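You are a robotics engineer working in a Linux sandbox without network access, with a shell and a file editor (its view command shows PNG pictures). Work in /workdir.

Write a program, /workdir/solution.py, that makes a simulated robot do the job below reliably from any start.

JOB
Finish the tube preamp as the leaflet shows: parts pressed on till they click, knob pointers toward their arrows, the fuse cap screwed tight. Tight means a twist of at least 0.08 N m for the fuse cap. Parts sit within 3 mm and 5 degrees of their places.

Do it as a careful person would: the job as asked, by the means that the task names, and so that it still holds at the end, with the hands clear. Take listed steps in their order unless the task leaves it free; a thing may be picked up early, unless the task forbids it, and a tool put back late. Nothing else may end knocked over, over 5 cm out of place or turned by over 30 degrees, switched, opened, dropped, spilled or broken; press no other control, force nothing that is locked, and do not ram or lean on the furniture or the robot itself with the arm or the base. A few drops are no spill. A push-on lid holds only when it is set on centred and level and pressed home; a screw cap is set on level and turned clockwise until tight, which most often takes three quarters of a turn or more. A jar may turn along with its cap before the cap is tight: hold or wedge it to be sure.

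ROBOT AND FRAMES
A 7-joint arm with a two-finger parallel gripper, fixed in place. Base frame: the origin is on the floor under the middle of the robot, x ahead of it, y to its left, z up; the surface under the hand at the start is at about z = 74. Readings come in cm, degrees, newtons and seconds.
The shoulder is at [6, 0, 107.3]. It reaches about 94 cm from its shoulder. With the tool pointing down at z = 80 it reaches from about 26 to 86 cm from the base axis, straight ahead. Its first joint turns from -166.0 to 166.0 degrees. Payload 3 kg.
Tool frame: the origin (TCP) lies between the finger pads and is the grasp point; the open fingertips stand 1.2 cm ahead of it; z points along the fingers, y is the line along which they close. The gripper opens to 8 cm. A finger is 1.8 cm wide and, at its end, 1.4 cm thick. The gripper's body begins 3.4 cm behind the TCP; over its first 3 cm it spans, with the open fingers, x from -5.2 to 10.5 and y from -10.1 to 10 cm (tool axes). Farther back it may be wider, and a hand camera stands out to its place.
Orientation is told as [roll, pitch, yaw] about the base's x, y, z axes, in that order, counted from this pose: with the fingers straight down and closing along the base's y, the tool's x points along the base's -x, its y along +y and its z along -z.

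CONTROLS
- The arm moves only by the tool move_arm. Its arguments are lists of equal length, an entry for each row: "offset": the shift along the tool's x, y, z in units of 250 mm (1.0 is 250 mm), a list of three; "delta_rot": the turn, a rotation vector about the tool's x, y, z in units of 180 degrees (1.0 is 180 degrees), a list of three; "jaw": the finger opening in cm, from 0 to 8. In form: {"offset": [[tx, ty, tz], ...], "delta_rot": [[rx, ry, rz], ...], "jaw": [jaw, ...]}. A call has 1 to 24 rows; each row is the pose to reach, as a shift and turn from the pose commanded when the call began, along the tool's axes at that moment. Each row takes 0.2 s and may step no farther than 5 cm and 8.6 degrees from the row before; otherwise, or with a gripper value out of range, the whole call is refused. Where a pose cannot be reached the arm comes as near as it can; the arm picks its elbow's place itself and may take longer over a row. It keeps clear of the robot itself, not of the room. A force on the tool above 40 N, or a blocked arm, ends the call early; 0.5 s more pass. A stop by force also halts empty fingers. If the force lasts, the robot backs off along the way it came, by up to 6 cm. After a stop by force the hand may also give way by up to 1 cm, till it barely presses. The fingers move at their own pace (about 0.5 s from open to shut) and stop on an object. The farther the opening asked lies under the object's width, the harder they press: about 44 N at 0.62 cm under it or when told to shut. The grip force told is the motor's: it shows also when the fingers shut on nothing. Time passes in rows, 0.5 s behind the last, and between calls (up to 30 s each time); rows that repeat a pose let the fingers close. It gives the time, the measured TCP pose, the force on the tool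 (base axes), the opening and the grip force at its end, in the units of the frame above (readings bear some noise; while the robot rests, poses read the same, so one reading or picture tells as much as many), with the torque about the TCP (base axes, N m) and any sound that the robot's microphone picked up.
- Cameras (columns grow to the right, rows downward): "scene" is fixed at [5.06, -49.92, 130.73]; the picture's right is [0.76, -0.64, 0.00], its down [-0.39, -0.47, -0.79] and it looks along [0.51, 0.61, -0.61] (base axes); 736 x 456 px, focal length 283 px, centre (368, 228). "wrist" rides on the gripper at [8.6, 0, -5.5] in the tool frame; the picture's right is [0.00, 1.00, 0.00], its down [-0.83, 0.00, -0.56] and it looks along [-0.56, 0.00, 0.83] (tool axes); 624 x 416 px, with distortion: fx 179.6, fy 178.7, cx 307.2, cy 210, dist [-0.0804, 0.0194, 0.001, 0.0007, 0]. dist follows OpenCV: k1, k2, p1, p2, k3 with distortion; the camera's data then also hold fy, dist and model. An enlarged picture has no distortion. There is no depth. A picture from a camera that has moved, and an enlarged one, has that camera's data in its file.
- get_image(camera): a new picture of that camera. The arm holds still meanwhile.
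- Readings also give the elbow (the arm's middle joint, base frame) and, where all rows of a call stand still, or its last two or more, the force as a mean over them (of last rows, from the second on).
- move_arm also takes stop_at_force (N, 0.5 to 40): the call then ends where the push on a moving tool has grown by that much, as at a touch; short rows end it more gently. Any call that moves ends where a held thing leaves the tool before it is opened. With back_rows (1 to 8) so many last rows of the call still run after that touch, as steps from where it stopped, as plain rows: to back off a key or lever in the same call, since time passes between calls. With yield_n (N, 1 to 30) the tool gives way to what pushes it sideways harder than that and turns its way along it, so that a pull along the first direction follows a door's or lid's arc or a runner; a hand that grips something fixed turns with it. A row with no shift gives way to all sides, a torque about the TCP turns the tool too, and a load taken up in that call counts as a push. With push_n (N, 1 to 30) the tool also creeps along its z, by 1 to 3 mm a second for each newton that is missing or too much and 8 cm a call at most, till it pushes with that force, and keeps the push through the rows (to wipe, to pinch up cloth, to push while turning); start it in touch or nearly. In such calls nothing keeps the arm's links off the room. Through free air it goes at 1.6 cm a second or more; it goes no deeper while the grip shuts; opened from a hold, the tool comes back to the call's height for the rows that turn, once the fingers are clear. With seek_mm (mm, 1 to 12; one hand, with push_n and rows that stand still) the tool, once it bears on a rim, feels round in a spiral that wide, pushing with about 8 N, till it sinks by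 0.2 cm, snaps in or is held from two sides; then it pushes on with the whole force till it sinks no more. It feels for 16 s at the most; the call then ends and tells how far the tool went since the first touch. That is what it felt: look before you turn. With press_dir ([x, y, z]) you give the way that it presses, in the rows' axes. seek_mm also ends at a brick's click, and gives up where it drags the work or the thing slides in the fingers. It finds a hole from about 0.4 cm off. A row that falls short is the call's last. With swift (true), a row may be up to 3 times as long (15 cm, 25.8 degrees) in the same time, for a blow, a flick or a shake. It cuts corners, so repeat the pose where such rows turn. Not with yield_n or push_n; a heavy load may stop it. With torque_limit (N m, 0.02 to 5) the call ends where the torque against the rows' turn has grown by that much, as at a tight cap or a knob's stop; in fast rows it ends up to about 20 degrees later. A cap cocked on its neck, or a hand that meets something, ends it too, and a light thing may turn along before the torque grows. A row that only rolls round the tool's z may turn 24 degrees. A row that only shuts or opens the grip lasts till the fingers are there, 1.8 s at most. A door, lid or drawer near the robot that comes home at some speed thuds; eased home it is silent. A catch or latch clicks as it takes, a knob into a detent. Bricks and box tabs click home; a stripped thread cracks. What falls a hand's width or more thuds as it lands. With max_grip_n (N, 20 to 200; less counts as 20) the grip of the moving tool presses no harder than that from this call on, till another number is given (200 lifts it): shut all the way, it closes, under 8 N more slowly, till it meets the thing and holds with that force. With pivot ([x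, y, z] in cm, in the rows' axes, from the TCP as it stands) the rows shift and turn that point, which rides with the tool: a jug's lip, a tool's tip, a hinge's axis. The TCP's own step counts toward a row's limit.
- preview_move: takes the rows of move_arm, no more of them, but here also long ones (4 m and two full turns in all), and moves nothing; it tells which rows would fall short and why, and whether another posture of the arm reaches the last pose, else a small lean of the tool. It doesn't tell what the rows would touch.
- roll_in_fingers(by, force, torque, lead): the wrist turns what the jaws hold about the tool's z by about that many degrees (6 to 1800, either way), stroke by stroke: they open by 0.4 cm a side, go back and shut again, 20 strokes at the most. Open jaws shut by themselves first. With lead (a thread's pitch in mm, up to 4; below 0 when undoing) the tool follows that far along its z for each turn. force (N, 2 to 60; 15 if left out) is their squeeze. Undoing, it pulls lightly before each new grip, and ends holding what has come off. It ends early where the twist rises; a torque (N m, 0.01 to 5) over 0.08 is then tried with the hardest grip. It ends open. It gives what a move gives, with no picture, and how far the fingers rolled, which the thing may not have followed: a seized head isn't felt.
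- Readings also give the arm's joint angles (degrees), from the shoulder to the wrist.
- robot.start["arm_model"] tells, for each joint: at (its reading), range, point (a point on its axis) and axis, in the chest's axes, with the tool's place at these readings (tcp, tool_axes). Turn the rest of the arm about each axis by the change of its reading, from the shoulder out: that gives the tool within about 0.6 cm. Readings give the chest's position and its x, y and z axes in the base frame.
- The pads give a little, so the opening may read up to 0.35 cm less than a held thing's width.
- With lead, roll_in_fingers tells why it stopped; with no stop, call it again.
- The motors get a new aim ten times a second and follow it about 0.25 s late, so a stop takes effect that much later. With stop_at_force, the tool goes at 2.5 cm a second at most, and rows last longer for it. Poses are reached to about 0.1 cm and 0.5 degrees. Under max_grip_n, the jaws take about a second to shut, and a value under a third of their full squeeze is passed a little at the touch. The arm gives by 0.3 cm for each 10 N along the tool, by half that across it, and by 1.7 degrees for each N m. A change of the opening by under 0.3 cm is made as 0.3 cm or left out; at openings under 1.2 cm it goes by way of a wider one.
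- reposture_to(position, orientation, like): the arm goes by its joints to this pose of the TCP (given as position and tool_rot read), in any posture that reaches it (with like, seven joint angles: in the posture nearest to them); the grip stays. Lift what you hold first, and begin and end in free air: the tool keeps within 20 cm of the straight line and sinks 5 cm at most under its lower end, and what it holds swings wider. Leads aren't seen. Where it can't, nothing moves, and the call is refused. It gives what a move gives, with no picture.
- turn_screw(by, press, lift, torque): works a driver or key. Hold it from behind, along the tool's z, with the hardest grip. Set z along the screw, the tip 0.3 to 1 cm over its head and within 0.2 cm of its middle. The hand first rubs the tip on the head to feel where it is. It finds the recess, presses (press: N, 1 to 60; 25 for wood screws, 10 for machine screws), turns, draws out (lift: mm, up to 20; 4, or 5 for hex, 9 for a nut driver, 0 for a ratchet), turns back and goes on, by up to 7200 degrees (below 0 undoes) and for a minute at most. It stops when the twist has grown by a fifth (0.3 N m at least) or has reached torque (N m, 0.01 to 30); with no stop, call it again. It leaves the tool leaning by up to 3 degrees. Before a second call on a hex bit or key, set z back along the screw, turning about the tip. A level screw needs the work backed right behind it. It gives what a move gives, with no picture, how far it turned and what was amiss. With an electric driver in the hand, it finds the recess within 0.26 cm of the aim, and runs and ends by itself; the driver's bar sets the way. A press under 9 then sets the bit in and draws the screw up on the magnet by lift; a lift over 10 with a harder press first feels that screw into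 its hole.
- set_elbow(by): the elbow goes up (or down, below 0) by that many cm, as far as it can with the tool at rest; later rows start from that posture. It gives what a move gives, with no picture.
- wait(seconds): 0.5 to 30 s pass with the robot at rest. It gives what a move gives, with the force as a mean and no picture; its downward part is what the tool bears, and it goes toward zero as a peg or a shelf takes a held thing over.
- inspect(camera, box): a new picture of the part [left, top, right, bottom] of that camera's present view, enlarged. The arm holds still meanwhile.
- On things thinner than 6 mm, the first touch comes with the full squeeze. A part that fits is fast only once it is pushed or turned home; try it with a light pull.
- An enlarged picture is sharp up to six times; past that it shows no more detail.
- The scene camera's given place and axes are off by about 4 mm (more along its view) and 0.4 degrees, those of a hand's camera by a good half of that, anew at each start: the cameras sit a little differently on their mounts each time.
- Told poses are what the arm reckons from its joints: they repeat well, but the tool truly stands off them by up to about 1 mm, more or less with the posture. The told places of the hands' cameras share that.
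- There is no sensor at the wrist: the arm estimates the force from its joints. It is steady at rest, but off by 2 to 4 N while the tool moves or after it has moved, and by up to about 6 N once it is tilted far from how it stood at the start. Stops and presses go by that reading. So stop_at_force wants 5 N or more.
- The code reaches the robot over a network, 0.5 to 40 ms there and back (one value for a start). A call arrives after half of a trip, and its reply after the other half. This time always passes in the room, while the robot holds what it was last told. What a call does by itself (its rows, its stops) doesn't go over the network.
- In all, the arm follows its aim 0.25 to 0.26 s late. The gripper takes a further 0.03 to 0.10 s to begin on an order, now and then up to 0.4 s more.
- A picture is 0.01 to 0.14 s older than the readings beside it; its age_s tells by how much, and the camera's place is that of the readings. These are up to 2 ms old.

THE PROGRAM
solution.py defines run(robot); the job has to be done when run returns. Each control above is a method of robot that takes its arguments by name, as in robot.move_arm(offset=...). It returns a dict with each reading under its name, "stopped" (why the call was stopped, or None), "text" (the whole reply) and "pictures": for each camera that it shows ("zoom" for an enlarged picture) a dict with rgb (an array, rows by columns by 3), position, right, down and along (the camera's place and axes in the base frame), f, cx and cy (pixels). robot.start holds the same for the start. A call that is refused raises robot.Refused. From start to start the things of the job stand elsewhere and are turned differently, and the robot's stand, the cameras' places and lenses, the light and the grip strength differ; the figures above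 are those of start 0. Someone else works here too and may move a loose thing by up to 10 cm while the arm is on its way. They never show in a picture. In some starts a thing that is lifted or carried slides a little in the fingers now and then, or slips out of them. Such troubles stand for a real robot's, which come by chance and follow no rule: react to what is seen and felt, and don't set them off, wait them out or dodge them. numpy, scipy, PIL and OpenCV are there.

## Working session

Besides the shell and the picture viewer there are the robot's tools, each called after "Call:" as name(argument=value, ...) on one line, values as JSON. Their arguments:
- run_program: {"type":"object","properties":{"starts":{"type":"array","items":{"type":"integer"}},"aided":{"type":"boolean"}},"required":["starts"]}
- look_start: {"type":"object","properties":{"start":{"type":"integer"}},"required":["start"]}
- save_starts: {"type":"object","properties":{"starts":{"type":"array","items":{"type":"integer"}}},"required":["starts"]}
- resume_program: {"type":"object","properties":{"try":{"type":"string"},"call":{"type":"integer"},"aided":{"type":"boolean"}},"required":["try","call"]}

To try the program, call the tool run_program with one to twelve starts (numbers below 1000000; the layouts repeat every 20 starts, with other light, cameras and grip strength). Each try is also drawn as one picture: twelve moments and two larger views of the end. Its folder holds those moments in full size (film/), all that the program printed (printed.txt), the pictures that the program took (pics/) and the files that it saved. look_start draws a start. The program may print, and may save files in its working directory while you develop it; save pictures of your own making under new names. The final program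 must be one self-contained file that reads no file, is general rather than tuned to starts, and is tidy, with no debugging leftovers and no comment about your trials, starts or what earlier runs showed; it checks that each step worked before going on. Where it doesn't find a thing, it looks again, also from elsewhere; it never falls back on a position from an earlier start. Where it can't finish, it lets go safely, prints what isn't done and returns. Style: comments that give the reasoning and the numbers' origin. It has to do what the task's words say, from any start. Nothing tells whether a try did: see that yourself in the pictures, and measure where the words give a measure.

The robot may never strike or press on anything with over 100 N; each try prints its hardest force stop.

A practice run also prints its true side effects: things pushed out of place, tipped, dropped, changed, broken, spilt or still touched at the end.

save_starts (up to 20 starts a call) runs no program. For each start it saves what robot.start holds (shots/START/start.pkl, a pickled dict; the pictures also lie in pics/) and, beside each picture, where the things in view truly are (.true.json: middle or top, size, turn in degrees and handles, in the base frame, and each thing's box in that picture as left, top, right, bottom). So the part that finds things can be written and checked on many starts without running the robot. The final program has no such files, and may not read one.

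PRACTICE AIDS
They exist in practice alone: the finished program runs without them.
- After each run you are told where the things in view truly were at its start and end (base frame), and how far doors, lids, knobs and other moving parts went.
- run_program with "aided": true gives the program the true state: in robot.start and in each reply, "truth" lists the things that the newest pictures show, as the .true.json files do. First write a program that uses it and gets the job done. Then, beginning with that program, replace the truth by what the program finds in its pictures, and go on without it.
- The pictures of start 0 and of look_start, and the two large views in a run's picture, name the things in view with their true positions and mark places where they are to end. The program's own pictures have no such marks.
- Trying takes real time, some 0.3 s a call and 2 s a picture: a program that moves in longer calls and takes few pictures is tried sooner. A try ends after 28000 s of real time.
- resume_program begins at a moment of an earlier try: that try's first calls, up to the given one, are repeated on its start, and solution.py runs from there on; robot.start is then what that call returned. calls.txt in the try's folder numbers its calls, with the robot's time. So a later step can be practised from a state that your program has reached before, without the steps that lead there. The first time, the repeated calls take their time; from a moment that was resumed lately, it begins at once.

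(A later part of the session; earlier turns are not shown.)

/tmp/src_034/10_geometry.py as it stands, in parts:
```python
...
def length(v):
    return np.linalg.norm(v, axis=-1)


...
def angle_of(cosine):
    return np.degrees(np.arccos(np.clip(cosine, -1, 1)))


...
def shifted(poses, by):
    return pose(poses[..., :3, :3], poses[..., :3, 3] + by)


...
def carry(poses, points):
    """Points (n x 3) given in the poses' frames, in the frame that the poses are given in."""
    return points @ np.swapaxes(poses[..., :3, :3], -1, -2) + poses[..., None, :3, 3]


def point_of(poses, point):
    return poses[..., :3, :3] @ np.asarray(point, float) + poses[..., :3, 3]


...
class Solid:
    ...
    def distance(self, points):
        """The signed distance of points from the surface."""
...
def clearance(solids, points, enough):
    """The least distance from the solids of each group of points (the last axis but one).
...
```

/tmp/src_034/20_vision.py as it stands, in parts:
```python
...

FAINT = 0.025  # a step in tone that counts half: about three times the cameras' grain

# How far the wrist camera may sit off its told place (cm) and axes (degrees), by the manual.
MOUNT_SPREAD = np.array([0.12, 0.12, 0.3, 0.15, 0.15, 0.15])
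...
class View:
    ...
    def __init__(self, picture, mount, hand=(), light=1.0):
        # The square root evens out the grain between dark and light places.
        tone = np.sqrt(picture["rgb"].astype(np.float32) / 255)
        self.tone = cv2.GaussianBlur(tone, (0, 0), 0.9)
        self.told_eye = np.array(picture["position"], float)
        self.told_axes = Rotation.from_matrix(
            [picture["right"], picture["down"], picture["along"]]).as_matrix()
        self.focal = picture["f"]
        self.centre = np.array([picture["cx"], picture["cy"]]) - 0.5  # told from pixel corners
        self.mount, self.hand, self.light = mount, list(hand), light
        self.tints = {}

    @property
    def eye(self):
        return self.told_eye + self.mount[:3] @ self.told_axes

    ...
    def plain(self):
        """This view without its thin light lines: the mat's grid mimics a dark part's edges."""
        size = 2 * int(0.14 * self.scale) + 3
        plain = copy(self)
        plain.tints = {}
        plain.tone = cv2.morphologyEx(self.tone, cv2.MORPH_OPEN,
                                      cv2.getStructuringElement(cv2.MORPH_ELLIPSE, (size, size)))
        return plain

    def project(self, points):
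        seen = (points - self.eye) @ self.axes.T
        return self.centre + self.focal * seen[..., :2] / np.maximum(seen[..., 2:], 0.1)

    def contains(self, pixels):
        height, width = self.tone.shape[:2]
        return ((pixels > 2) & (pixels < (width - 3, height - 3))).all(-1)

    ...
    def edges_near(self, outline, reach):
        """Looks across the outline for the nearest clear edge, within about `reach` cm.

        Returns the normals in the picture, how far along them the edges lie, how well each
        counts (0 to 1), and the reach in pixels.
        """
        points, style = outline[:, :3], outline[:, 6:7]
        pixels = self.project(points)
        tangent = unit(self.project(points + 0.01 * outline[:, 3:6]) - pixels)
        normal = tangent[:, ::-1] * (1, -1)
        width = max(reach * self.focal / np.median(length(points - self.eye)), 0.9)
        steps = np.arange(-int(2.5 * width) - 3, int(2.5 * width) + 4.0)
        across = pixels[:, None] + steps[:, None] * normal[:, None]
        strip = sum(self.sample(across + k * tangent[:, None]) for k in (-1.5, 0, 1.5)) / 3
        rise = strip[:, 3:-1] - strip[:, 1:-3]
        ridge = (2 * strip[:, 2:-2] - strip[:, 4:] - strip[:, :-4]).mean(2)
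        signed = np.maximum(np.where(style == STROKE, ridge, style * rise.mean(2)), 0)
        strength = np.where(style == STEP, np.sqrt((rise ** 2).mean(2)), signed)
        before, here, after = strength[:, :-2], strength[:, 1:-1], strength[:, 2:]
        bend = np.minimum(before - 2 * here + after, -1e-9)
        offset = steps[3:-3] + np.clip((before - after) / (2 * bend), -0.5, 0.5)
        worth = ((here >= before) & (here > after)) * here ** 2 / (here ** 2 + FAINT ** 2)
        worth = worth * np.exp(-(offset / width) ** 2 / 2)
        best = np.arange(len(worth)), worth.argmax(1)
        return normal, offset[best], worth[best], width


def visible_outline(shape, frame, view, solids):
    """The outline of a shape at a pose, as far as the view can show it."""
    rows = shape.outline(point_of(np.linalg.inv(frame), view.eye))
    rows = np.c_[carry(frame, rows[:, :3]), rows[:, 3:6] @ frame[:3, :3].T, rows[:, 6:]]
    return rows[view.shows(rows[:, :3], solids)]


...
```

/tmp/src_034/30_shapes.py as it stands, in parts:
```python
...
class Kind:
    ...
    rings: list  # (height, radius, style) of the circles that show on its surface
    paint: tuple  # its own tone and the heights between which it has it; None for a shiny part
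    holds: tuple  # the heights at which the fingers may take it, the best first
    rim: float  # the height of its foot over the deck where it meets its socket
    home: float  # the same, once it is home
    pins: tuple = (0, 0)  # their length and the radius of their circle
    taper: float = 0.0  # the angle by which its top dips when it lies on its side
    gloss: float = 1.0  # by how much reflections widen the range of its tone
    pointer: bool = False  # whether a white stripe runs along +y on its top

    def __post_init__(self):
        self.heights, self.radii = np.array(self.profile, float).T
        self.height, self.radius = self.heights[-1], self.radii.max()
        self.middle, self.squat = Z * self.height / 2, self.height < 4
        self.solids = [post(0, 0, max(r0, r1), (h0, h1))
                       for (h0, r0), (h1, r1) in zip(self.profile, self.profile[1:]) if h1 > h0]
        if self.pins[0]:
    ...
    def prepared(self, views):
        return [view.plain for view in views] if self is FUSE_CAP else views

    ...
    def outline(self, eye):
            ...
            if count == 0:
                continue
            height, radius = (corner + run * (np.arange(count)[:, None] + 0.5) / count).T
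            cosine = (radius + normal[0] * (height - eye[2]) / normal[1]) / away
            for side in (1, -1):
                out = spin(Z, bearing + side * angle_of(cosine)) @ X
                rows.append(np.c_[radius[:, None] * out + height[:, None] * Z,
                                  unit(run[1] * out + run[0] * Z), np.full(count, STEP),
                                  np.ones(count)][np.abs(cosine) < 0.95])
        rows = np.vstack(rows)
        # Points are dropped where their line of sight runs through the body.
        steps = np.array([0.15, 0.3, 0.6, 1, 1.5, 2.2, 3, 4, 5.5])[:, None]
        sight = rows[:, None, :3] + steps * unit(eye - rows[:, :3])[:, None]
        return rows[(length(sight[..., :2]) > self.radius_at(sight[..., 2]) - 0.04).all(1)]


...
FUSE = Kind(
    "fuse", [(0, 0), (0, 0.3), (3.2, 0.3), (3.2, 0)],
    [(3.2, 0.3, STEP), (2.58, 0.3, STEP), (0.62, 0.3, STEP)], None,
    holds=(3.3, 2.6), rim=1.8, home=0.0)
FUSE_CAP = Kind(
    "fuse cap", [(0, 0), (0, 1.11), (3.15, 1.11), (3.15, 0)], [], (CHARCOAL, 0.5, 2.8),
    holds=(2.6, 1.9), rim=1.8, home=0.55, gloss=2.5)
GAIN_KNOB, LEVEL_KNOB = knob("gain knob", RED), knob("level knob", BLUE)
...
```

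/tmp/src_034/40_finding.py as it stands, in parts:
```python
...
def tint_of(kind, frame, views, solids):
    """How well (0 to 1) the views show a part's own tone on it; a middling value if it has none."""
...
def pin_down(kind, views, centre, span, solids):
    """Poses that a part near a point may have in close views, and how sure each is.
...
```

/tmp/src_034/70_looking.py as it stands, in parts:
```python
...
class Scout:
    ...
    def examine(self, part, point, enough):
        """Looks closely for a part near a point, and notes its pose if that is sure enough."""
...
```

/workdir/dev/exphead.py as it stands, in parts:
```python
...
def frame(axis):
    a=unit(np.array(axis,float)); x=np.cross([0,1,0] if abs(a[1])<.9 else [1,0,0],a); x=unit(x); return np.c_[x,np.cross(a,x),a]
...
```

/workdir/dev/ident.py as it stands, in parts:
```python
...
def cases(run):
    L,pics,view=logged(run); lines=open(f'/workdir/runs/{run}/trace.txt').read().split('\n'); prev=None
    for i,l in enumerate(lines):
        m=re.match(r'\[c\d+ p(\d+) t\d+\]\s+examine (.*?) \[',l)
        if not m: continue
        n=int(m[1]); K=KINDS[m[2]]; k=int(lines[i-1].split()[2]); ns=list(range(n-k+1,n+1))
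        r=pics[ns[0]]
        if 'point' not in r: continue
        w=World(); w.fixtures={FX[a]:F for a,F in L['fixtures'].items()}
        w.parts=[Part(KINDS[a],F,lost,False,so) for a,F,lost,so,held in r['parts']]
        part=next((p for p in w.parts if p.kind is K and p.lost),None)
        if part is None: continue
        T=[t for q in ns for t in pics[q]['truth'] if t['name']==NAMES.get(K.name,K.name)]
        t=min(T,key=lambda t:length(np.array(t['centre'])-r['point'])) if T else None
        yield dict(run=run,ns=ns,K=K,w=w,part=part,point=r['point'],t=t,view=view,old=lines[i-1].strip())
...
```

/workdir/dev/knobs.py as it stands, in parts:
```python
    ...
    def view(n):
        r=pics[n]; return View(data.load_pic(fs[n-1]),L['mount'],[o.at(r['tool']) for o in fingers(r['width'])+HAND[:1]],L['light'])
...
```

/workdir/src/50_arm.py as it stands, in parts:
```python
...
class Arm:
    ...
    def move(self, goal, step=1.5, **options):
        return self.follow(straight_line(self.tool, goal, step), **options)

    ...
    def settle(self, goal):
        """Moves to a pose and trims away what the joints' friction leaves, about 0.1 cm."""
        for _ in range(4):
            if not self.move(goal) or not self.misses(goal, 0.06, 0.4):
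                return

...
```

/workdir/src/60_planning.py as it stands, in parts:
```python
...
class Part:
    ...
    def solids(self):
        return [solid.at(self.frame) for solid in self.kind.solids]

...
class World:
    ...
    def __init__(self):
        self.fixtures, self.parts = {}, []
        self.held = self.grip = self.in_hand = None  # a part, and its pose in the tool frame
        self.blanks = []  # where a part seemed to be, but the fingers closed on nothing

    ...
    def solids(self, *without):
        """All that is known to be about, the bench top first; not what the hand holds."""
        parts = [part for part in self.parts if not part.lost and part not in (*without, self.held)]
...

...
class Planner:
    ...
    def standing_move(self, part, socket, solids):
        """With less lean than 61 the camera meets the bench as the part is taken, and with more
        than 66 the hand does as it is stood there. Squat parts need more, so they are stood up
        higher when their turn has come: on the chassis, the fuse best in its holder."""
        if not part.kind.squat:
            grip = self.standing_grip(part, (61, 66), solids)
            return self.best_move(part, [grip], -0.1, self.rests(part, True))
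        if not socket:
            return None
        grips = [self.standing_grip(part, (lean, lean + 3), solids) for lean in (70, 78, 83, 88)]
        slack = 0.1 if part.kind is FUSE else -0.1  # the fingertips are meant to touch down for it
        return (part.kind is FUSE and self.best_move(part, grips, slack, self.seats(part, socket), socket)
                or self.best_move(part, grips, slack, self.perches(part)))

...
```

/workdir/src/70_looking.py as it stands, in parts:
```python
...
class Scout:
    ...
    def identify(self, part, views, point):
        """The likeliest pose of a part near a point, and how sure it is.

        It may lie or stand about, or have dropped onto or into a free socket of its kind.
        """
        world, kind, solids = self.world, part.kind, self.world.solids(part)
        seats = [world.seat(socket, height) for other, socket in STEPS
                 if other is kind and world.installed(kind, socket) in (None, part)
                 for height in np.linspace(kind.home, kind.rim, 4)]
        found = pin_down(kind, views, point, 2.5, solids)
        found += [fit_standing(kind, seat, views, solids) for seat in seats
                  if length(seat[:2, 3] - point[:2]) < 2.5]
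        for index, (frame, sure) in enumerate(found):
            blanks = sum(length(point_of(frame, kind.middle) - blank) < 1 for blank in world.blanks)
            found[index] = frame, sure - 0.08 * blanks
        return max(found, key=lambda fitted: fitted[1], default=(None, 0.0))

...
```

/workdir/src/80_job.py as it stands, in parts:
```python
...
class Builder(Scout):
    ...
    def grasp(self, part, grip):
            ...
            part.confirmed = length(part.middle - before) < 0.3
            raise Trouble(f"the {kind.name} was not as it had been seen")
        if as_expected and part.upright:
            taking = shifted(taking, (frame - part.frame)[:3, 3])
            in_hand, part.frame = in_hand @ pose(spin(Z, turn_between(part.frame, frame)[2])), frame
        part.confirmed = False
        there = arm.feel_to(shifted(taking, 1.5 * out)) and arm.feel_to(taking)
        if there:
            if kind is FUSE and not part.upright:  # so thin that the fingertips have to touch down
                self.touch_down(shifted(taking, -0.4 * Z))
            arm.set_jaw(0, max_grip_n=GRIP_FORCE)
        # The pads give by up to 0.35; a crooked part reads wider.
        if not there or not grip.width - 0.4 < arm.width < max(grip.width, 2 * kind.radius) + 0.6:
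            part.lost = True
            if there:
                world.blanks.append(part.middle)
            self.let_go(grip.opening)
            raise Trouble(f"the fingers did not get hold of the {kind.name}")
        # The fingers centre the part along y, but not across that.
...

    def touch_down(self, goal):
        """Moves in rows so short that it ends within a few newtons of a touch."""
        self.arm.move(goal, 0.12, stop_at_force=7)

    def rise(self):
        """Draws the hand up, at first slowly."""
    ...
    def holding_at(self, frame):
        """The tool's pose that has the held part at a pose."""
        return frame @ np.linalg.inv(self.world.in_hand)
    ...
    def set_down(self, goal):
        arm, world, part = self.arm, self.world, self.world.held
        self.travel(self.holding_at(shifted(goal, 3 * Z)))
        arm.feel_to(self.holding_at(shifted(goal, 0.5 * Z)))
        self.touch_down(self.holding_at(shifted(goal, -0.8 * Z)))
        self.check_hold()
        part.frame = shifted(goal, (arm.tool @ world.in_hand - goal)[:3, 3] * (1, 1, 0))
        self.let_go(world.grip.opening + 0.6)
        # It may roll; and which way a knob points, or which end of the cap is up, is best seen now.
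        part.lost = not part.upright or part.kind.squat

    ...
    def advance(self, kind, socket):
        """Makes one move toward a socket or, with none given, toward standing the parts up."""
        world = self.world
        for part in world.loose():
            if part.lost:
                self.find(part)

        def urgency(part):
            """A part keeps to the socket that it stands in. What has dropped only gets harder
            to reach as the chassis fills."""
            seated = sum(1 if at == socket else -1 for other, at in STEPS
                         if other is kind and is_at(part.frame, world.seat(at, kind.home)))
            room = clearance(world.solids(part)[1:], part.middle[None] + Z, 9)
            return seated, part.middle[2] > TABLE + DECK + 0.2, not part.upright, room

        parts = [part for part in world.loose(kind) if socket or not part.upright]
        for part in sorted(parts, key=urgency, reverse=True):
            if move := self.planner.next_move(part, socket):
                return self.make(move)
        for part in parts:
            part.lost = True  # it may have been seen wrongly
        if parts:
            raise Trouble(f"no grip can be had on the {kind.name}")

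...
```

```bash
cd /workdir; python3 - <<'E'
def sub(f, a, b):
    s=open(f).read(); assert s.count(a)==1, (f, a, s.count(a)); open(f,'w').write(s.replace(a,b))
J='src/80_job.py'
sub(J,'''            if kind is FUSE and not part.upright:  # so thin that the fingertips have to touch down
                self.touch_down(shifted(taking, -0.4 * Z))
''','''            if kind is FUSE:  # where it lies, the fingertips have to all but touch the ground
                arm.settle(taking)
''')
sub(J,'''    def touch_down(self, goal):
        """Moves in rows so short that it ends within a few newtons of a touch."""
        self.arm.move(goal, 0.12, stop_at_force=7)

''','')
sub(J,'''        self.touch_down(self.holding_at(shifted(goal, -0.8 * Z)))
''','''        # In rows this short, the move ends within a few newtons of the touch.
        arm.move(self.holding_at(shifted(goal, -0.8 * Z)), 0.12, stop_at_force=7)
''')
sub('src/60_planning.py',"# the fingertips are meant to touch down for it","# the fingertips have to skim the ground for it")
E
cat dev/test_ident.py; sed -n 1,25p dev/hands.py; grep -c "examine" runs/0{26,27,28,29,30,31,34,35,36}*/trace.txt | tr '\n' ' '
```

```text
exec(open('/workdir/dev/ident.py').read())
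import multiprocessing as mp
def job(a):
    run,k,part=a; out=[]
    for c in [c for c in cases(run) if re.search(sys.argv[1],c['K'].name)][:40][part::4]:
        K=c['K']; V=[c['view'](n) for n in c['ns']]; F,s=S0(c['w']).identify(c['part'],V,c['point']); t=c['t']
        near=bool(t) and length((np.array(t['centre'])-c['point'])[:2])<2.5
        if F is None: out.append((run,c['ns'],K.name,near,0,9,t and t['tilt'],0,c['old'][9:13])); continue
        if K is FUSE_CAP: F=read_ends(F,V,c['w'].solids())
        e=length(np.array(t['centre'])-point_of(F,K.middle)) if t else 99
        out.append((run,c['ns'],K.name,near,s,e,t and t['tilt'],angle_of(F[2,2]),c['old'][9:13],point_of(F,K.middle)))
    return out
if __name__=='__main__':
    cv2.setNumThreads(1)
    runs=[f.split('/')[-1] for p in sys.argv[2:] for f in sorted(glob.glob('/workdir/runs/'+p))]
    with mp.Pool(2) as pl: R=sum(pl.map(job,[(r,0,k) for r in runs for k in range(4)],1),[])
    for r in sorted(R):
        if r[3] or r[5]<.6 or r[4]>.3: print(r[0][2:],r[1],r[2],'near' if r[3] else 'GHOST' if r[5]>.6 else 'far','%.2f (was %s) err %.2f tilt %s/%.0f'%(r[4],r[8],r[5],r[6],r[7]),r[9] if r[5]>.6 and len(r)>9 else '')
    print('ghosts',np.sort([r[4] for r in R if not r[3] and r[5]>.6]))
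exec(open('/workdir/dev/knobs.py').read().split('RUNS=[')[0])
KINDS={k.name:k for k in (TRANSFORMER,LARGE_TUBE,SMALL_TUBE,SHIELD,FUSE,FUSE_CAP,GAIN_KNOB,LEVEL_KNOB)}
NAMES={'transformer': 'plug-in transformer', 'shield': 'tube shield'}
def hand_cases(pattern):
    for run in sorted(glob.glob('/workdir/runs/'+pattern)):
        run=run.split('/')[-1]
        try: L,pics,view=logged(run)
        except Exception as e: continue
        for r in L['log']:
            if r['what']!='hand': continue
            K=KINDS[r['kind']]; F=r['tool']@r['in_hand']; m=point_of(F,K.middle)
            c=[t for t in r['truth'] if t['name']==NAMES.get(K.name,K.name)]
            if not c: continue
            t=min(c,key=lambda t:length(np.array(t['centre'])-m))
            yield run,r,K,F,(np.array(t['centre'])-m),t,view
if __name__=='__main__':
    n=0
    for run,r,K,F,d,t,view in hand_cases('02[3-8]*'):
        n+=1
        if F[2,2]>.99 and (length(d)>0.35 or t['tilt']>3): print(run,r['pic'],K.name,d,t['tilt'],r['width'],'lean %.0f'%tilt_of(np.linalg.inv(r['in_hand'])))
    print(n)
runs/026_start20/trace.txt:5 runs/026_start21/trace.txt:170 runs/026_start22/trace.txt:6 runs/026_start24/trace.txt:9 runs/026_start26/trace.txt:56 runs/026_start28/trace.txt:9 runs/026_start29/trace.txt:19 runs/026_start31/trace.txt:6 runs/026_start32/trace.txt:87 runs/026_start33/trace.txt:7 runs/026_start34/trace.txt:5 runs/026_start37/trace.txt:6 runs/027_start21/trace.txt:33 runs/027_start26/trace.txt:17 runs/027_start34/trace.txt:10 runs/027_start37/trace.txt:9 runs/028_start20/trace.txt:30 runs/028_start29/trace.txt:41 runs/029_start22/trace.txt:14 runs/029_start24/trace.txt:20 runs/029_start27/trace.txt:19 runs/029_start30/trace.txt:49 runs/030_start40/trace.txt:6 runs/030_start41/trace.txt:6 runs/030_start42/trace.txt:5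 runs/030_start43/trace.txt:9 runs/030_start46/trace.txt:6 runs/030_start54/trace.txt:7 runs/030_start55/trace.txt:9 runs/030_start57/trace.txt:7 runs/031_start44/trace.txt:6 runs/031_start45/trace.txt:7 runs/031_start47/trace.txt:5 runs/031_start48/trace.txt:9 runs/031_start49/trace.txt:15 runs/031_start50/trace.txt:9 runs/031_start51/trace.txt:6 runs/031_start52/trace.txt:6 runs/031_start53/trace.txt:6 runs/031_start56/trace.txt:6 runs/031_start58/trace.txt:7 runs/031_start59/trace.txt:7 runs/034_start42/trace.txt:15 runs/034_start47/trace.txt:14 runs/035_start42/trace.txt:8 runs/035_start47/trace.txt:6 runs/036_start21/trace.txt:14 runs/036_start44/trace.txt:14 runs/036_start50/trace.txt:17 runs/036_start53/trace.txt:58 
```

```bash
cd /workdir; cat > dev/capset.py <<'E'
# caches candidate fits of the logged examine() cases
exec(open('/workdir/dev/ident.py').read())
import multiprocessing as mp
def job(a):
    run,part=a; out=[]
    C=list(cases(run)); caps=[c for c in C if c['K'] is FUSE_CAP][:36]; rest=[c for c in C if c['K'] is not FUSE_CAP][:14]
    for c in (caps+rest)[part::2]:
        K=c['K']; V=[c['view'](n) for n in c['ns']]; solids=c['w'].solids(c['part']); t=c['t']
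        fits=pin_down(K,V,c['point'],2.5,solids); keep=[]
        for F,s in sorted(fits,key=lambda f:-f[1]):
            if all(length(point_of(F-G,K.middle))>.15 or abs(F[:3,2]@G[:3,2])<.99 for G,_ in keep): keep.append((F,s))
        out.append(dict(run=run,ns=c['ns'],kind=K.name,point=c['point'],t=t,fits=keep[:6]))
    return out
if __name__=='__main__':
    cv2.setNumThreads(1)
    runs=[f.split('/')[-1] for p in ('026_start2[169]','026_start32','027*','028*','029*','036*','030*','031_start49') for f in sorted(glob.glob('/workdir/runs/'+p))]
    with mp.Pool(2) as pl: R=sum(pl.map(job,[(r,k) for r in runs for k in range(2)],1),[])
    pickle.dump(R,open('/workdir/dev/capset.pkl','wb')); print(len(R),Counter(r['kind'] for r in R))
E
time OMP_NUM_THREADS=1 python3 dev/capset.py
```

```text
multiprocessing.pool.RemoteTraceback: 
"""
Traceback (most recent call last):
  File "/workdir/dev/capset.py", line 6, in job
    C=list(cases(run)); caps=[c for c in C if c['K'] is FUSE_CAP][:36]; rest=[c for c in C if c['K'] is not FUSE_CAP][:14]
  File "<string>", line 10, in cases
IndexError: list index out of range
"""

The above exception was the direct cause of the following exception:

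Traceback (most recent call last):
  File "/workdir/dev/capset.py", line 17, in <module>
    with mp.Pool(2) as pl: R=sum(pl.map(job,[(r,k) for r in runs for k in range(2)],1),[])
                                 ~~~~~~^^^^^^^^^^^^^^^^^^^^^^^^^^^^^^^^^^^^^^^^^^^^^^^
IndexError: list index out of range

real	5m38.171s
user	10m58.769s
sys	0m4.689s
```

```bash
cd /workdir; sed -i 's/        n=int(m\[1\]); K=KINDS\[m\[2\]\]; k=int/        if "identify" not in lines[i-1]: continue\n&/' dev/ident.py; cat > /tmp/c3.py <<'E'
exec(open('/workdir/dev/ident.py').read())
for run in [f.split('/')[-1] for p in ('026_start2[169]','026_start32','027*','028*','029*','036*','030*','031_start49') for f in sorted(glob.glob('/workdir/runs/'+p))]:
    C=list(cases(run)); print(run,len(C),sum(c['K'] is FUSE_CAP for c in C),end='; ')
E
python3 /tmp/c3.py && time OMP_NUM_THREADS=1 python3 dev/capset.py
```

```text
026_start21 0 0; 026_start26 0 0; 026_start29 0 0; 026_start32 0 0; 027_start21 33 1; 027_start26 17 0; 027_start34 10 0; 027_start37 9 0; 028_start20 27 5; 028_start29 37 14; 029_start22 14 2; 029_start24 20 8; 029_start27 19 16; 029_start30 49 37; 036_start21 14 2; 036_start44 14 4; 036_start50 17 4; 036_start53 58 43; 030_start40 6 0; 030_start41 6 0; 030_start42 5 0; 030_start43 9 0; 030_start46 6 0; 030_start54 7 0; 030_start55 9 0; 030_start57 7 0; 031_start49 15 2; 361 Counter({'small tube': 138, 'fuse cap': 130, 'gain knob': 38, 'level knob': 24, 'fuse': 21, 'shield': 8, 'transformer': 1, 'large tube': 1})
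real	5m13.193s
user	10m14.009s
sys	0m3.653s
```

```bash
cd /workdir; cat > dev/capfeat.py <<'E'
exec(open('/workdir/dev/ident.py').read())
import multiprocessing as mp
R=pickle.load(open('/workdir/dev/capset.pkl','rb'))
def worths(K,F,V,solids,reach=0.04):
    V=K.prepared(V); mid=point_of(F,K.middle); solids=[s for s in solids if s.distance(mid)<10]; out=[]
    for k,v in enumerate(V):
        if not v.contains(v.project(mid)): continue
        rows=visible_outline(K,F,v,solids)
        if len(rows)==0: continue
        n,off,w,_=v.edges_near(rows,reach); loc=carry(np.linalg.inv(F),rows[:,:3]); along=np.abs(rows[:,3:6]@F[:3,2])>.7
        side=np.sign((rows[:,:3]-mid)@np.cross(F[:3,2],v.eye-mid))
        sector=np.where(along,(side>0)*1,2+(loc[:,2]>K.height/2))
        out.append(np.c_[np.full(len(w),k),sector,w,rows[:,7]])
    return np.vstack(out) if out else np.zeros((0,4))
def job(run):
    global FAINT
    C={tuple(c['ns']):c for c in cases(run)}; out=[]
    for r in R:
        if r['run']!=run or not r['fits']: continue
        c=C[tuple(r['ns'])]; K=c['K']; V=[c['view'](n) for n in c['ns']]; solids=c['w'].solids(c['part']); t=r['t']
        for F,s in r['fits'][:4]:
            e=length(np.array(t['centre'])-point_of(F,K.middle)) if t else 99
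            skin=carry(F,K.skin); axis=carry(F,np.linspace(0.8,K.height-.5,8)[:,None]*Z)
            d=dict(run=run,ns=r['ns'],kind=K.name,F=F,sure=s,err=e,ttilt=t and t['tilt'],tilt=angle_of(F[2,2]),gap=float(clearance(solids,skin,2)),axis=float(clearance(solids,axis,3)),tint=tint_of(K,F,K.prepared(V),solids),near=bool(t) and length((np.array(t['centre'])-c['point'])[:2])<2.5)
            for f in (.025,.012):
                FAINT=f; d['w%g'%f]=worths(K,F,V,solids)
            FAINT=.025; out.append(d)
    return out
if __name__=='__main__':
    cv2.setNumThreads(1)
    with mp.Pool(2) as pl: D=sum(pl.map(job,sorted({r['run'] for r in R}),1),[])
    pickle.dump(D,open('/workdir/dev/capfeat.pkl','wb')); print(len(D))
E
time OMP_NUM_THREADS=1 python3 dev/capfeat.py; cat > /tmp/c4.py <<'E'
import pickle,numpy as np
np.set_printoptions(precision=2,suppress=True,linewidth=200)
D=pickle.load(open('/workdir/dev/capfeat.pkl','rb'))
def sect(w): return np.array([ (w[w[:,1]==k,2]@w[w[:,1]==k,3])/max(w[w[:,1]==k,3].sum(),1e-6) for k in range(4)])
best={}
for d in D:
    if d['kind']!='fuse cap': continue
    k=(d['run'],tuple(d['ns']),d['err']<.45)
    if k not in best or d['sure']>best[k]['sure']: best[k]=d
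for true in (True,False):
    print('TRUE' if true else 'GHOST')
    for k,d in sorted(best.items(),key=lambda kv:-kv[1]['sure']):
        if k[2]==true and (true or d['sure']>.3 and d['err']>1.5): print(d['run'][1:],len(d['ns']),'%.2f tint %.2f tilt %3.0f gap %5.2f'%(d['sure'],d['tint'],d['tilt'],d['gap']),sect(d['w0.025']),sect(d['w0.012']),d['F'][:3,3])
E
python3 /tmp/c4.py
```

```text
1318
TRUE
28_start29 2 0.83 tint 0.79 tilt  89 gap -0.00 [0.69 0.87 0.9  0.88] [0.79 0.92 0.94 0.91] [ 47.31 -33.99  75.11]
29_start24 2 0.82 tint 0.53 tilt 180 gap -0.09 [0.85 0.78 0.82 0.  ] [0.88 0.85 0.87 0.  ] [54.16 29.8  81.86]
29_start24 2 0.81 tint 0.53 tilt   1 gap -0.09 [0.77 0.82 0.32 0.82] [0.84 0.85 0.53 0.87] [54.14 29.74 78.72]
36_start44 2 0.81 tint 0.63 tilt   1 gap -0.07 [0.77 0.9  0.75 0.8 ] [0.87 0.93 0.88 0.88] [54.35 29.54 78.75]
31_start49 2 0.76 tint 0.82 tilt   2 gap -0.09 [0.82 0.6  0.82 0.79] [0.84 0.74 0.87 0.83] [ 56.91 -17.71  74.44]
28_start20 2 0.74 tint 0.78 tilt  92 gap  0.00 [0.51 0.86 0.89 0.73] [0.55 0.89 0.91 0.77] [ 48.12 -27.92  75.2 ]
36_start21 2 0.69 tint 0.76 tilt  91 gap  0.07 [0.75 0.91 0.53 0.8 ] [0.81 0.94 0.55 0.82] [50.94 16.24 75.21]
27_start21 2 0.69 tint 0.58 tilt   2 gap -0.07 [0.62 0.53 0.83 0.73] [0.74 0.62 0.87 0.74] [56.51 11.08 73.96]
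28_start20 2 0.67 tint 0.73 tilt  92 gap -0.02 [0.48 0.56 0.86 0.83] [0.54 0.57 0.88 0.84] [ 39.   -25.94  75.19]
36_start21 2 0.62 tint 0.59 tilt   2 gap  0.02 [0.69 0.71 0.86 0.49] [0.75 0.76 0.92 0.6 ] [25.45 51.39 78.85]
29_start22 2 0.61 tint 0.84 tilt   9 gap -0.22 [0.79 0.4  0.07 0.81] [0.86 0.46 0.14 0.84] [66.73 -7.06 74.38]
29_start24 2 0.59 tint 0.66 tilt  90 gap  0.03 [0.46 0.57 0.5  0.87] [0.51 0.64 0.62 0.93] [43.87 12.84 75.12]
29_start30 3 0.54 tint 0.63 tilt  91 gap  0.04 [0.45 0.55 0.73 0.61] [0.57 0.61 0.8  0.72] [44.9  48.67 75.18]
28_start20 2 0.52 tint 0.71 tilt  91 gap  0.03 [0.33 0.6  0.71 0.46] [0.42 0.77 0.82 0.56] [33.75 41.74 75.13]
28_start20 2 0.52 tint 0.76 tilt  88 gap -0.05 [0.2  0.79 0.74 0.31] [0.32 0.9  0.83 0.45] [40.39 35.64 75.06]
28_start29 3 0.51 tint 0.15 tilt   0 gap  0.03 [0.73 0.74 0.75 0.87] [0.8  0.82 0.83 0.91] [ 42.28 -30.64  74.04]
28_start29 3 0.51 tint 0.61 tilt  89 gap  0.02 [0.48 0.5  0.51 0.57] [0.62 0.6  0.6  0.65] [41.2  38.07 75.07]
29_start27 2 0.51 tint 0.20 tilt   5 gap -0.07 [0.81 0.88 0.31 0.74] [0.92 0.96 0.39 0.81] [54.6  11.51 78.82]
28_start29 2 0.51 tint 0.10 tilt   1 gap  0.04 [0.85 0.86 0.66 0.89] [0.91 0.9  0.76 0.93] [ 42.23 -30.67  74.06]
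28_start29 2 0.47 tint 0.12 tilt   1 gap  0.02 [0.67 0.68 0.64 0.86] [0.74 0.75 0.72 0.92] [ 42.27 -30.63  74.03]
28_start20 3 0.43 tint 0.63 tilt  90 gap  0.01 [0.18 0.55 0.47 0.57] [0.3  0.66 0.61 0.68] [39.53 35.99 75.13]
36_start44 3 0.43 tint 0.81 tilt  89 gap  0.08 [0.36 0.21 0.74 0.45] [0.55 0.29 0.83 0.61] [44.62 26.87 75.16]
29_start27 2 0.41 tint 0.80 tilt  92 gap  0.00 [0.22 0.4  0.39 0.73] [0.37 0.52 0.52 0.82] [41.34 10.86 75.22]
36_start53 3 0.39 tint 0.72 tilt  90 gap -0.06 [0.28 0.34 0.64 0.29] [0.48 0.51 0.75 0.42] [46.43 23.48 75.03]
29_start27 2 0.37 tint 0.31 tilt 179 gap -0.26 [0.72 0.56 0.33 0.  ] [0.87 0.78 0.39 0.  ] [54.81 11.41 81.7 ]
36_start53 3 0.35 tint 0.71 tilt  89 gap -0.07 [0.39 0.19 0.62 0.24] [0.53 0.35 0.73 0.36] [46.44 23.53 75.02]
36_start53 3 0.33 tint 0.80 tilt  90 gap -0.06 [0.14 0.3  0.58 0.34] [0.19 0.48 0.72 0.42] [46.39 23.54 75.05]
GHOST
36_start53 3 0.44 tint 0.82 tilt  10 gap -0.40 [0.64 0.63 0.43 0.06] [0.7  0.76 0.58 0.1 ] [101.57  28.5   73.92]
36_start53 3 0.40 tint 0.54 tilt  85 gap -0.58 [0.94 0.   0.01 0.1 ] [0.98 0.   0.04 0.15] [66.29 34.37 74.7 ]
36_start53 3 0.40 tint 0.77 tilt  42 gap -0.43 [0.59 0.64 0.07 0.15] [0.67 0.76 0.12 0.19] [97.35 28.49 74.63]
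36_start53 3 0.39 tint 0.52 tilt  91 gap -0.15 [0.66 0.46 0.19 0.15] [0.72 0.7  0.24 0.21] [57.98 33.71 75.51]
36_start53 3 0.37 tint 0.73 tilt  88 gap -0.60 [0.26 0.75 0.06 0.13] [0.41 0.8  0.14 0.18] [91.46 42.78 75.78]
36_start53 3 0.36 tint 0.83 tilt   9 gap -0.41 [0.67 0.43 0.38 0.02] [0.72 0.61 0.54 0.04] [101.63  28.45  74.58]
36_start53 3 0.35 tint 0.71 tilt  76 gap  0.34 [0.28 0.75 0.18 0.14] [0.4  0.82 0.27 0.2 ] [97.06 28.23 76.49]
29_start30 3 0.34 tint 0.78 tilt  93 gap -0.85 [0.4  0.52 0.04 0.39] [0.45 0.59 0.08 0.48] [53.75 23.69 84.16]
36_start53 3 0.34 tint 0.64 tilt  89 gap -0.01 [0.02 0.87 0.14 0.08] [0.07 0.92 0.17 0.1 ] [73.62 28.29 75.89]
29_start30 3 0.34 tint 0.85 tilt  90 gap -0.76 [0.01 0.96 0.12 0.28] [0.04 0.97 0.13 0.28] [51.76  4.11 74.36]
36_start53 3 0.33 tint 0.78 tilt  15 gap -0.44 [0.61 0.41 0.4  0.02] [0.66 0.56 0.54 0.05] [101.49  28.47  74.4 ]
36_start53 3 0.33 tint 0.68 tilt  90 gap -0.18 [0.57 0.56 0.1  0.09] [0.64 0.76 0.15 0.17] [57.94 32.55 75.5 ]
36_start53 2 0.33 tint 0.58 tilt  99 gap -0.23 [0.28 0.93 0.   0.13] [0.4  0.96 0.01 0.18] [58.08 29.96 75.47]
28_start29 2 0.32 tint 0.59 tilt  86 gap -0.35 [0.02 0.8  0.04 0.09] [0.07 0.9  0.09 0.12] [ 52.25 -18.99  74.74]
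36_start53 3 0.32 tint 0.69 tilt  98 gap -0.40 [0.47 0.41 0.08 0.06] [0.59 0.47 0.12 0.08] [100.09  28.44  75.96]
36_start50 3 0.31 tint 0.37 tilt  89 gap  0.43 [0.28 0.73 0.11 0.26] [0.33 0.79 0.15 0.37] [27.28 14.75 74.31]
36_start53 3 0.31 tint 0.73 tilt  90 gap -0.17 [0.4  0.65 0.06 0.11] [0.48 0.84 0.1  0.17] [57.96 32.28 75.5 ]
36_start53 3 0.31 tint 0.71 tilt  79 gap -0.22 [0.36 0.63 0.05 0.09] [0.4  0.79 0.12 0.14] [97.07 28.48 75.77]
36_start53 3 0.30 tint 0.73 tilt  13 gap -0.45 [0.19 0.55 0.38 0.11] [0.23 0.7  0.5  0.14] [99.44 28.5  74.45]
36_start53 3 0.30 tint 0.75 tilt  17 gap -0.42 [0.43 0.35 0.47 0.16] [0.49 0.45 0.62 0.21] [98.69 28.54 74.37]
36_start44 3 0.30 tint 0.44 tilt  86 gap  0.23 [0.76 0.   0.15 0.04] [0.84 0.01 0.21 0.06] [57.41 27.95 76.15]
real	0m34.314s
user	0m58.149s
sys	0m0.556s
```

```bash
cd /workdir; cat > /tmp/c5.py <<'E'
import pickle,numpy as np
np.set_printoptions(precision=2,suppress=True,linewidth=200)
D=pickle.load(open('/workdir/dev/capfeat.pkl','rb'))
def sect(w): return np.array([ (w[w[:,1]==k,2]@w[w[:,1]==k,3])/max(w[w[:,1]==k,3].sum(),1e-6) for k in range(4)])
for kind in ('small tube','shield','fuse','gain knob','level knob'):
    best={}
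    for d in D:
        if d['kind']!=kind: continue
        k=(d['run'],tuple(d['ns']),d['err']<.45)
        if k not in best or d['sure']>best[k]['sure']: best[k]=d
    T=[d for k,d in best.items() if k[2] and d['tilt']>11]; G=[d for k,d in best.items() if not k[2] and d['err']>1.5 and d['sure']>.25]
    print(kind,len(T),'true gap',np.percentile([d['gap'] for d in T],[0,2,10,50,90,98,100]) if T else '','sure',np.sort([d['sure'] for d in T])[:8])
    for d in sorted(G,key=lambda d:-d['sure'])[:8]: print('   ghost',d['run'][1:],'%.2f tilt %3.0f gap %5.2f'%(d['sure'],d['tilt'],d['gap']),sect(d['w0.025']),d['F'][:3,3])
    for d in sorted(T,key=lambda d:-abs(d['gap']))[:4]: print('   true ',d['run'][1:],'%.2f tilt %3.0f/%s gap %5.2f'%(d['sure'],d['tilt'],d['ttilt'],d['gap']),sect(d['w0.025']),d['F'][:3,3])
E
python3 /tmp/c5.py
```

```text
small tube 106 true gap [-0.21 -0.2  -0.15 -0.06  0.01  0.08  0.09] sure [0.44 0.45 0.48 0.48 0.49 0.49 0.5  0.5 ]
   ghost 29_start22 0.29 tilt  90 gap -0.34 [0.7  0.35 0.08 0.17] [85.81 43.71 75.68]
   ghost 28_start29 0.28 tilt  87 gap  0.49 [0.75 0.34 0.16 0.13] [89.89 33.32 76.72]
   ghost 28_start29 0.27 tilt  93 gap -0.45 [0.88 0.33 0.11 0.13] [85.79 33.99 75.53]
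   ghost 30_start43 0.26 tilt  69 gap  0.19 [0.58 0.32 0.12 0.15] [86.71 33.7  76.24]
   ghost 28_start29 0.25 tilt  98 gap -0.41 [0.59 0.31 0.12 0.13] [86.57 33.57 76.04]
   ghost 30_start43 0.25 tilt  90 gap -0.53 [0.5  0.38 0.19 0.13] [83.86 34.03 75.38]
   true  30_start46 0.66 tilt  92/90 gap -0.21 [0.22 0.79 0.6  0.65] [57.81 24.14 75.57]
   true  36_start21 0.53 tilt  89/90 gap -0.21 [0.65 0.44 0.42 0.6 ] [12.39 77.18 74.83]
   true  29_start30 0.74 tilt  90/90 gap -0.20 [0.89 0.94 0.73 0.58] [79.16 44.35 75.52]
   true  27_start34 0.51 tilt  96/90 gap -0.19 [0.67 0.42 0.43 0.55] [64.36 39.65 76.22]
shield 4 true gap [-0.13 -0.12 -0.1  -0.02  0.01  0.02  0.02] sure [0.38 0.41 0.42 0.5 ]
   ghost 27_start21 0.39 tilt 176 gap -0.17 [0.49 0.58 0.19 0.29] [23.57 58.51 79.46]
   ghost 27_start21 0.26 tilt 110 gap -0.30 [0.11 0.64 0.18 0.1 ] [26.38 49.19 81.66]
   true  27_start21 0.38 tilt  89/90 gap -0.13 [0.67 0.36 0.39 0.28] [17.92 53.34 75.28]
   true  30_start55 0.41 tilt  90/90 gap -0.04 [0.55 0.48 0.42 0.31] [54.15 36.63 75.31]
   true  28_start20 0.50 tilt  89/90 gap  0.02 [0.82 0.64 0.32 0.38] [39.76 44.35 75.33]
   true  30_start55 0.42 tilt  91/90 gap -0.00 [0.45 0.64 0.42 0.34] [58.71 27.1  75.42]
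fuse 16 true gap [-0.25 -0.21 -0.13 -0.09 -0.04 -0.02 -0.02] sure [0.52 0.57 0.58 0.62 0.62 0.63 0.64 0.64]
   ghost 27_start34 0.53 tilt 180 gap  0.06 [0.53 0.39 0.35 0.68] [63.35  1.08 82.06]
   true  29_start30 0.64 tilt  93/90 gap -0.25 [0.48 0.75 0.69 0.65] [40.   5.1 74.2]
   true  36_start53 0.66 tilt  98/90 gap -0.13 [0.67 0.66 0.52 0.72] [49.3   1.35 74.63]
   true  28_start20 0.57 tilt  96/90 gap -0.12 [0.64 0.57 0.63 0.54] [36.93 38.81 74.52]
   true  28_start20 0.63 tilt  91/90 gap -0.11 [0.59 0.67 0.73 0.59] [ 48.3  -27.95  74.28]
gain knob 21 true gap [-0.17 -0.17 -0.17 -0.13 -0.05  0.02  0.06] sure [0.61 0.63 0.65 0.67 0.67 0.68 0.68 0.68]
   true  29_start30 0.79 tilt 102/101 gap -0.17 [0.81 0.65 0.86 0.73] [39.73 44.86 75.31]
   true  36_start53 0.68 tilt 102/101 gap -0.17 [0.6  0.54 0.76 0.66] [45.43 31.28 75.32]
   true  29_start22 0.77 tilt 102/101 gap -0.17 [0.76 0.66 0.83 0.72] [40.23 36.74 75.32]
   true  29_start24 0.75 tilt 102/101 gap -0.16 [0.74 0.64 0.76 0.75] [27.95 33.88 75.32]
level knob 8 true gap [-0.24 -0.23 -0.2  -0.11 -0.08 -0.05 -0.04] sure [0.6  0.61 0.67 0.68 0.69 0.71 0.74 0.77]
   true  29_start30 0.60 tilt 102/101 gap -0.24 [0.54 0.45 0.65 0.64] [47.01 15.62 75.23]
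   true  36_start53 0.61 tilt 106/105 gap -0.18 [0.49 0.42 0.66 0.62] [45.53 30.78 75.43]
   true  29_start24 0.68 tilt 101/101 gap -0.17 [0.76 0.74 0.69 0.61] [47.01 11.15 75.31]
   true  29_start22 0.71 tilt 102/101 gap -0.12 [0.7  0.68 0.83 0.57] [ 50.33 -28.33  75.35]
```

```bash
cd /workdir; cat > /tmp/c6.py <<'E'
import pickle,numpy as np
np.set_printoptions(precision=2,suppress=True,linewidth=200)
D=[d for d in pickle.load(open('/workdir/dev/capfeat.pkl','rb')) if d['kind']=='fuse cap']
for f in ('w0.025','w0.012'):
  for ws in (1,.5,.3):
    for pw in (1,.5):
        best={}
        for d in D:
            w=d[f]
            if len(w)==0: continue
            wt=w[:,3]*np.where(w[:,1]<2,ws,1); W=np.array([wt[w[:,1]==k].sum() for k in range(4)]); S=np.array([wt[w[:,1]==k]@w[w[:,1]==k,2] for k in range(4)])/np.maximum(W,1e-6)
            s=(W@S**pw/max(W.sum(),25*ws))**(1/pw)*min(.5+d['tint'],1)
            if d['tilt']>30: s-=.5*max(abs(d['gap']+.05)-.2,0)
            if d['err']<.45 or d['err']>1.5:
                k=(d['run'],tuple(d['ns']),d['err']<.45); best[k]=max(best.get(k,0),s)
        print(f,ws,pw,'true',np.sort([v for k,v in best.items() if k[2]])[:8],'ghost',-np.sort([-v for k,v in best.items() if not k[2]])[:8])
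E
python3 /tmp/c6.py
```

```text
w0.025 1 1 true [0.33 0.36 0.36 0.39 0.41 0.43 0.43 0.47] ghost [0.43 0.39 0.37 0.36 0.35 0.34 0.34 0.33]
w0.025 1 0.5 true [0.31 0.34 0.35 0.37 0.39 0.41 0.42 0.47] ghost [0.36 0.36 0.31 0.31 0.29 0.29 0.28 0.28]
w0.025 0.5 1 true [0.32 0.37 0.38 0.41 0.45 0.46 0.48 0.48] ghost [0.34 0.32 0.3  0.28 0.28 0.28 0.27 0.26]
w0.025 0.5 0.5 true [0.31 0.35 0.36 0.4  0.43 0.45 0.46 0.47] ghost [0.29 0.28 0.26 0.24 0.23 0.23 0.23 0.22]
w0.025 0.3 1 true [0.3  0.4  0.4  0.43 0.46 0.47 0.48 0.49] ghost [0.27 0.27 0.27 0.25 0.24 0.24 0.23 0.23]
w0.025 0.3 0.5 true [0.3  0.37 0.38 0.42 0.45 0.46 0.47 0.48] ghost [0.26 0.25 0.22 0.21 0.21 0.2  0.2  0.19]
w0.012 1 1 true [0.45 0.45 0.49 0.51 0.53 0.54 0.54 0.55] ghost [0.51 0.51 0.46 0.44 0.43 0.42 0.42 0.42]
w0.012 1 0.5 true [0.42 0.44 0.48 0.51 0.52 0.53 0.54 0.54] ghost [0.46 0.45 0.39 0.39 0.38 0.37 0.37 0.37]
w0.012 0.5 1 true [0.4  0.49 0.51 0.52 0.53 0.54 0.56 0.56] ghost [0.41 0.41 0.37 0.37 0.35 0.35 0.34 0.34]
w0.012 0.5 0.5 true [0.39 0.47 0.49 0.52 0.52 0.53 0.55 0.56] ghost [0.37 0.36 0.34 0.31 0.31 0.3  0.3  0.3 ]
w0.012 0.3 1 true [0.37 0.51 0.51 0.52 0.53 0.53 0.57 0.57] ghost [0.35 0.35 0.34 0.34 0.33 0.31 0.3  0.3 ]
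w0.012 0.3 0.5 true [0.36 0.49 0.5  0.51 0.53 0.53 0.56 0.57] ghost [0.33 0.33 0.29 0.28 0.28 0.28 0.28 0.27]
```

```bash
cd /workdir; python3 - <<'E'
def sub(f, a, b):
    s=open(f).read(); assert s.count(a)==1, (f, a, s.count(a)); open(f,'w').write(s.replace(a,b))
V='src/20_vision.py'; S='src/30_shapes.py'; F='src/40_finding.py'; L='src/70_looking.py'; J='src/80_job.py'
sub(V,'''FAINT = 0.025  # a step in tone that counts half: about three times the cameras' grain

''','')
sub(V,'''        self.tints = {}

    @property
    def eye''','''        self.tints = {}
        self.faint = 0.025  # a step in tone that counts half: about three times the grain

    @property
    def eye''')
sub(V,'''        """This view without its thin light lines: the mat's grid mimics a dark part's edges."""
''','''        """This view as it suits a dark part: without thin light lines, since the mat's grid
        mimics that part's edges. The grain goes with them, so fainter steps count."""
''')
sub(V,"        plain.tints = {}\n","        plain.tints, plain.faint = {}, self.faint / 2\n")
sub(V,"(here ** 2 + FAINT ** 2)","(here ** 2 + self.faint ** 2)")
sub(F,"+ FAINT ** 2)","+ view.faint ** 2)")
sub(S,'''    pointer: bool''','''    flanks: float = 1.0  # how much its sides count in its outline; dark ones fade into the ground
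    pointer: bool''')
sub(S,"np.ones(count)][np.abs(cosine) < 0.95])","np.full(count, self.flanks)][np.abs(cosine) < 0.95])")
sub(S,"home=0.55, gloss=2.5)","home=0.55, gloss=2.5, flanks=0.35)")
sub(L,'''            found[index] = frame, sure - 0.08 * blanks
''','''            # Unless it stands in a hole, it touches what bears it, as nearly as fits tell: 0.25.
            gap = abs(clearance(solids, carry(frame, kind.skin), 1)) * (frame[2, 2] < 0.85)
            found[index] = frame, sure - 0.08 * blanks - 0.5 * max(gap - 0.25, 0)
''')
sub(J,'''            part.lost = True  # it may have been seen wrongly
''','''            part.lost = True  # it may have been seen wrongly
            world.blanks.append(part.middle)
''')
sub('src/60_planning.py',"# where a part seemed to be, but the fingers closed on nothing","# where a part seemed to be, but could not be had")
E
grep -n FAINT src/*.py; time OMP_NUM_THREADS=1 python3 dev/test_ident.py 'fuse cap' '027*' '028*' '029*' '036*' '031_start49' | cut -c1-130
```

```text
7_start21 [198, 199] fuse cap near 0.77 (was 0.59) err 0.09 tilt 0/2 
8_start20 [31, 32] fuse cap near 0.77 (was 0.72) err 0.09 tilt 90/92 
8_start20 [34, 35] fuse cap near 0.64 (was 0.58) err 0.11 tilt 90/88 
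8_start20 [37, 38] fuse cap near 0.67 (was 0.61) err 0.15 tilt 90/89 
8_start20 [40, 41] fuse cap near 0.81 (was 0.81) err 0.06 tilt 90/88 
8_start20 [133, 134, 135] fuse cap near 0.60 (was 0.43) err 0.10 tilt 89/90 
8_start29 [39, 40, 41] fuse cap near 0.61 (was 0.45) err 0.10 tilt 90/89 
8_start29 [43, 44] fuse cap near 0.91 (was 0.83) err 0.11 tilt 89/91 
8_start29 [51, 52, 53] fuse cap near 0.56 (was 0.20) err 0.06 tilt 180/180 
8_start29 [66, 67] fuse cap near 0.53 (was 0.20) err 0.08 tilt 180/179 
8_start29 [82, 83] fuse cap near 0.53 (was 0.17) err 0.08 tilt 180/179 
9_start22 [48, 49] fuse cap near 0.70 (was 0.72) err 0.13 tilt 0/3 
9_start24 [47, 48] fuse cap near 0.72 (was 0.60) err 0.16 tilt 90/88 
9_start24 [50, 51] fuse cap near 0.86 (was 0.52) err 0.13 tilt 0/1 
9_start24 [53, 54] fuse cap far 0.45 (was 0.53) err 0.55 tilt 0/55 
9_start24 [56, 57] fuse cap GHOST 0.34 (was 0.51) err 6.46 tilt 0/92 [58.54 30.4  75.67]
9_start24 [58, 59] fuse cap GHOST 0.35 (was 0.52) err 6.43 tilt 0/83 [57.86 29.28 75.14]
9_start24 [67, 68] fuse cap near 0.87 (was 0.56) err 0.15 tilt 0/0 
9_start27 [31, 32] fuse cap near 0.58 (was 0.56) err 0.05 tilt 90/92 
9_start27 [34, 35] fuse cap near 0.36 (was 0.51) err 0.31 tilt 180/175 
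9_start27 [43, 44] fuse cap near 0.37 (was 0.21) err 0.37 tilt 180/178 
9_start30 [40, 41, 42] fuse cap far 0.69 (was 0.28) err 0.09 tilt 90/89 
9_start30 [87, 88] fuse cap GHOST 0.30 (was 0.54) err 20.98 tilt 90/94 [59.28 34.09 75.5 ]
9_start30 [160, 161, 162] fuse cap GHOST 0.31 (was 0.41) err 45.34 tilt 90/73 [55.13  4.08 75.49]
1_start49 [96, 97] fuse cap near 0.82 (was 0.76) err 0.12 tilt 0/1 
6_start21 [40, 41] fuse cap far 0.33 (was 0.69) err 0.51 tilt 90/90 
6_start21 [43, 44] fuse cap near 0.69 (was 0.62) err 0.17 tilt 0/2 
6_start44 [48, 49, 50] fuse cap near 0.63 (was 0.43) err 0.12 tilt 90/91 
6_start44 [52, 53] fuse cap near 0.88 (was 0.81) err 0.18 tilt 0/1 
6_start50 [50, 51, 52] fuse cap GHOST 0.33 (was 0.20) err 14.08 tilt 90/99 [54.18 22.84 85.16]
6_start53 [46, 47, 48] fuse cap near 0.52 (was 0.33) err 0.18 tilt 90/90 
6_start53 [54, 55, 56] fuse cap near 0.51 (was 0.36) err 0.19 tilt 90/89 
6_start53 [57, 58] fuse cap GHOST 0.36 (was 0.24) err 12.03 tilt 90/86 [58.49 23.72 76.36]
6_start53 [71, 72, 73] fuse cap GHOST 0.33 (was 0.27) err 11.31 tilt 90/97 [55.54 32.12 75.26]
6_start53 [77, 78, 79] fuse cap near 0.56 (was 0.39) err 0.23 tilt 90/91 
6_start53 [86, 87, 88] fuse cap GHOST 0.35 (was 0.31) err 13.05 tilt 90/92 [57.99 31.56 75.5 ]
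6_start53 [102, 103] fuse cap GHOST 0.35 (was 0.23) err 14.42 tilt 90/92 [58.21 33.74 74.81]
6_start53 [134, 135, 136] fuse cap GHOST 0.34 (was 0.63) err 50.68 tilt 90/6 [97.18 28.41 75.78]
6_start53 [137, 138, 139] fuse cap GHOST 0.32 (was 0.31) err 55.14 tilt 90/2 [101.47  30.55  76.64]
6_start53 [152, 153, 154] fuse cap GHOST 0.34 (was 0.54) err 54.23 tilt 90/86 [100.45  31.35  77.21]
6_start53 [155, 156, 157] fuse cap GHOST 0.32 (was 0.43) err 49.38 tilt 90/63 [95.58 31.19 76.95]
6_start53 [164, 165, 166] fuse cap GHOST 0.37 (was 0.39) err 51.46 tilt 90/69 [97.7  30.93 77.22]
6_start53 [167, 168, 169] fuse cap GHOST 0.32 (was 0.39) err 54.86 tilt 90/91 [101.08  31.39  77.02]
6_start53 [170, 171, 172] fuse cap GHOST 0.34 (was 0.32) err 55.05 tilt 90/82 [101.25  31.58  77.05]
6_start53 [178, 179, 180] fuse cap GHOST 0.40 (was 0.37) err 52.02 tilt 90/6 [98.52 28.4  75.83]
ghosts [-0.15 -0.1  -0.07 -0.05  0.    0.03  0.03  0.03  0.03  0.04  0.04  0.04  0.05  0.05  0.06  0.06  0.07  0.07  0.07  0.08  0
  0.11  0.11  0.11  0.11  0.11  0.11  0.11  0.11  0.12  0.12  0.12  0.13  0.13  0.13  0.13  0.14  0.14  0.15  0.15  0.15  0.16  0.
  0.17  0.17  0.17  0.18  0.18  0.19  0.19  0.2   0.2   0.2   0.21  0.21  0.21  0.22  0.22  0.22  0.24  0.24  0.24  0.24  0.25  0.
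  0.26  0.26  0.27  0.27  0.27  0.28  0.28  0.28  0.29  0.29  0.3   0.3   0.3   0.31  0.32  0.32  0.32  0.33  0.33  0.34  0.34  0.
  0.36  0.37  0.4 ]
real	2m16.754s
user	4m27.090s
sys	0m1.967s
```

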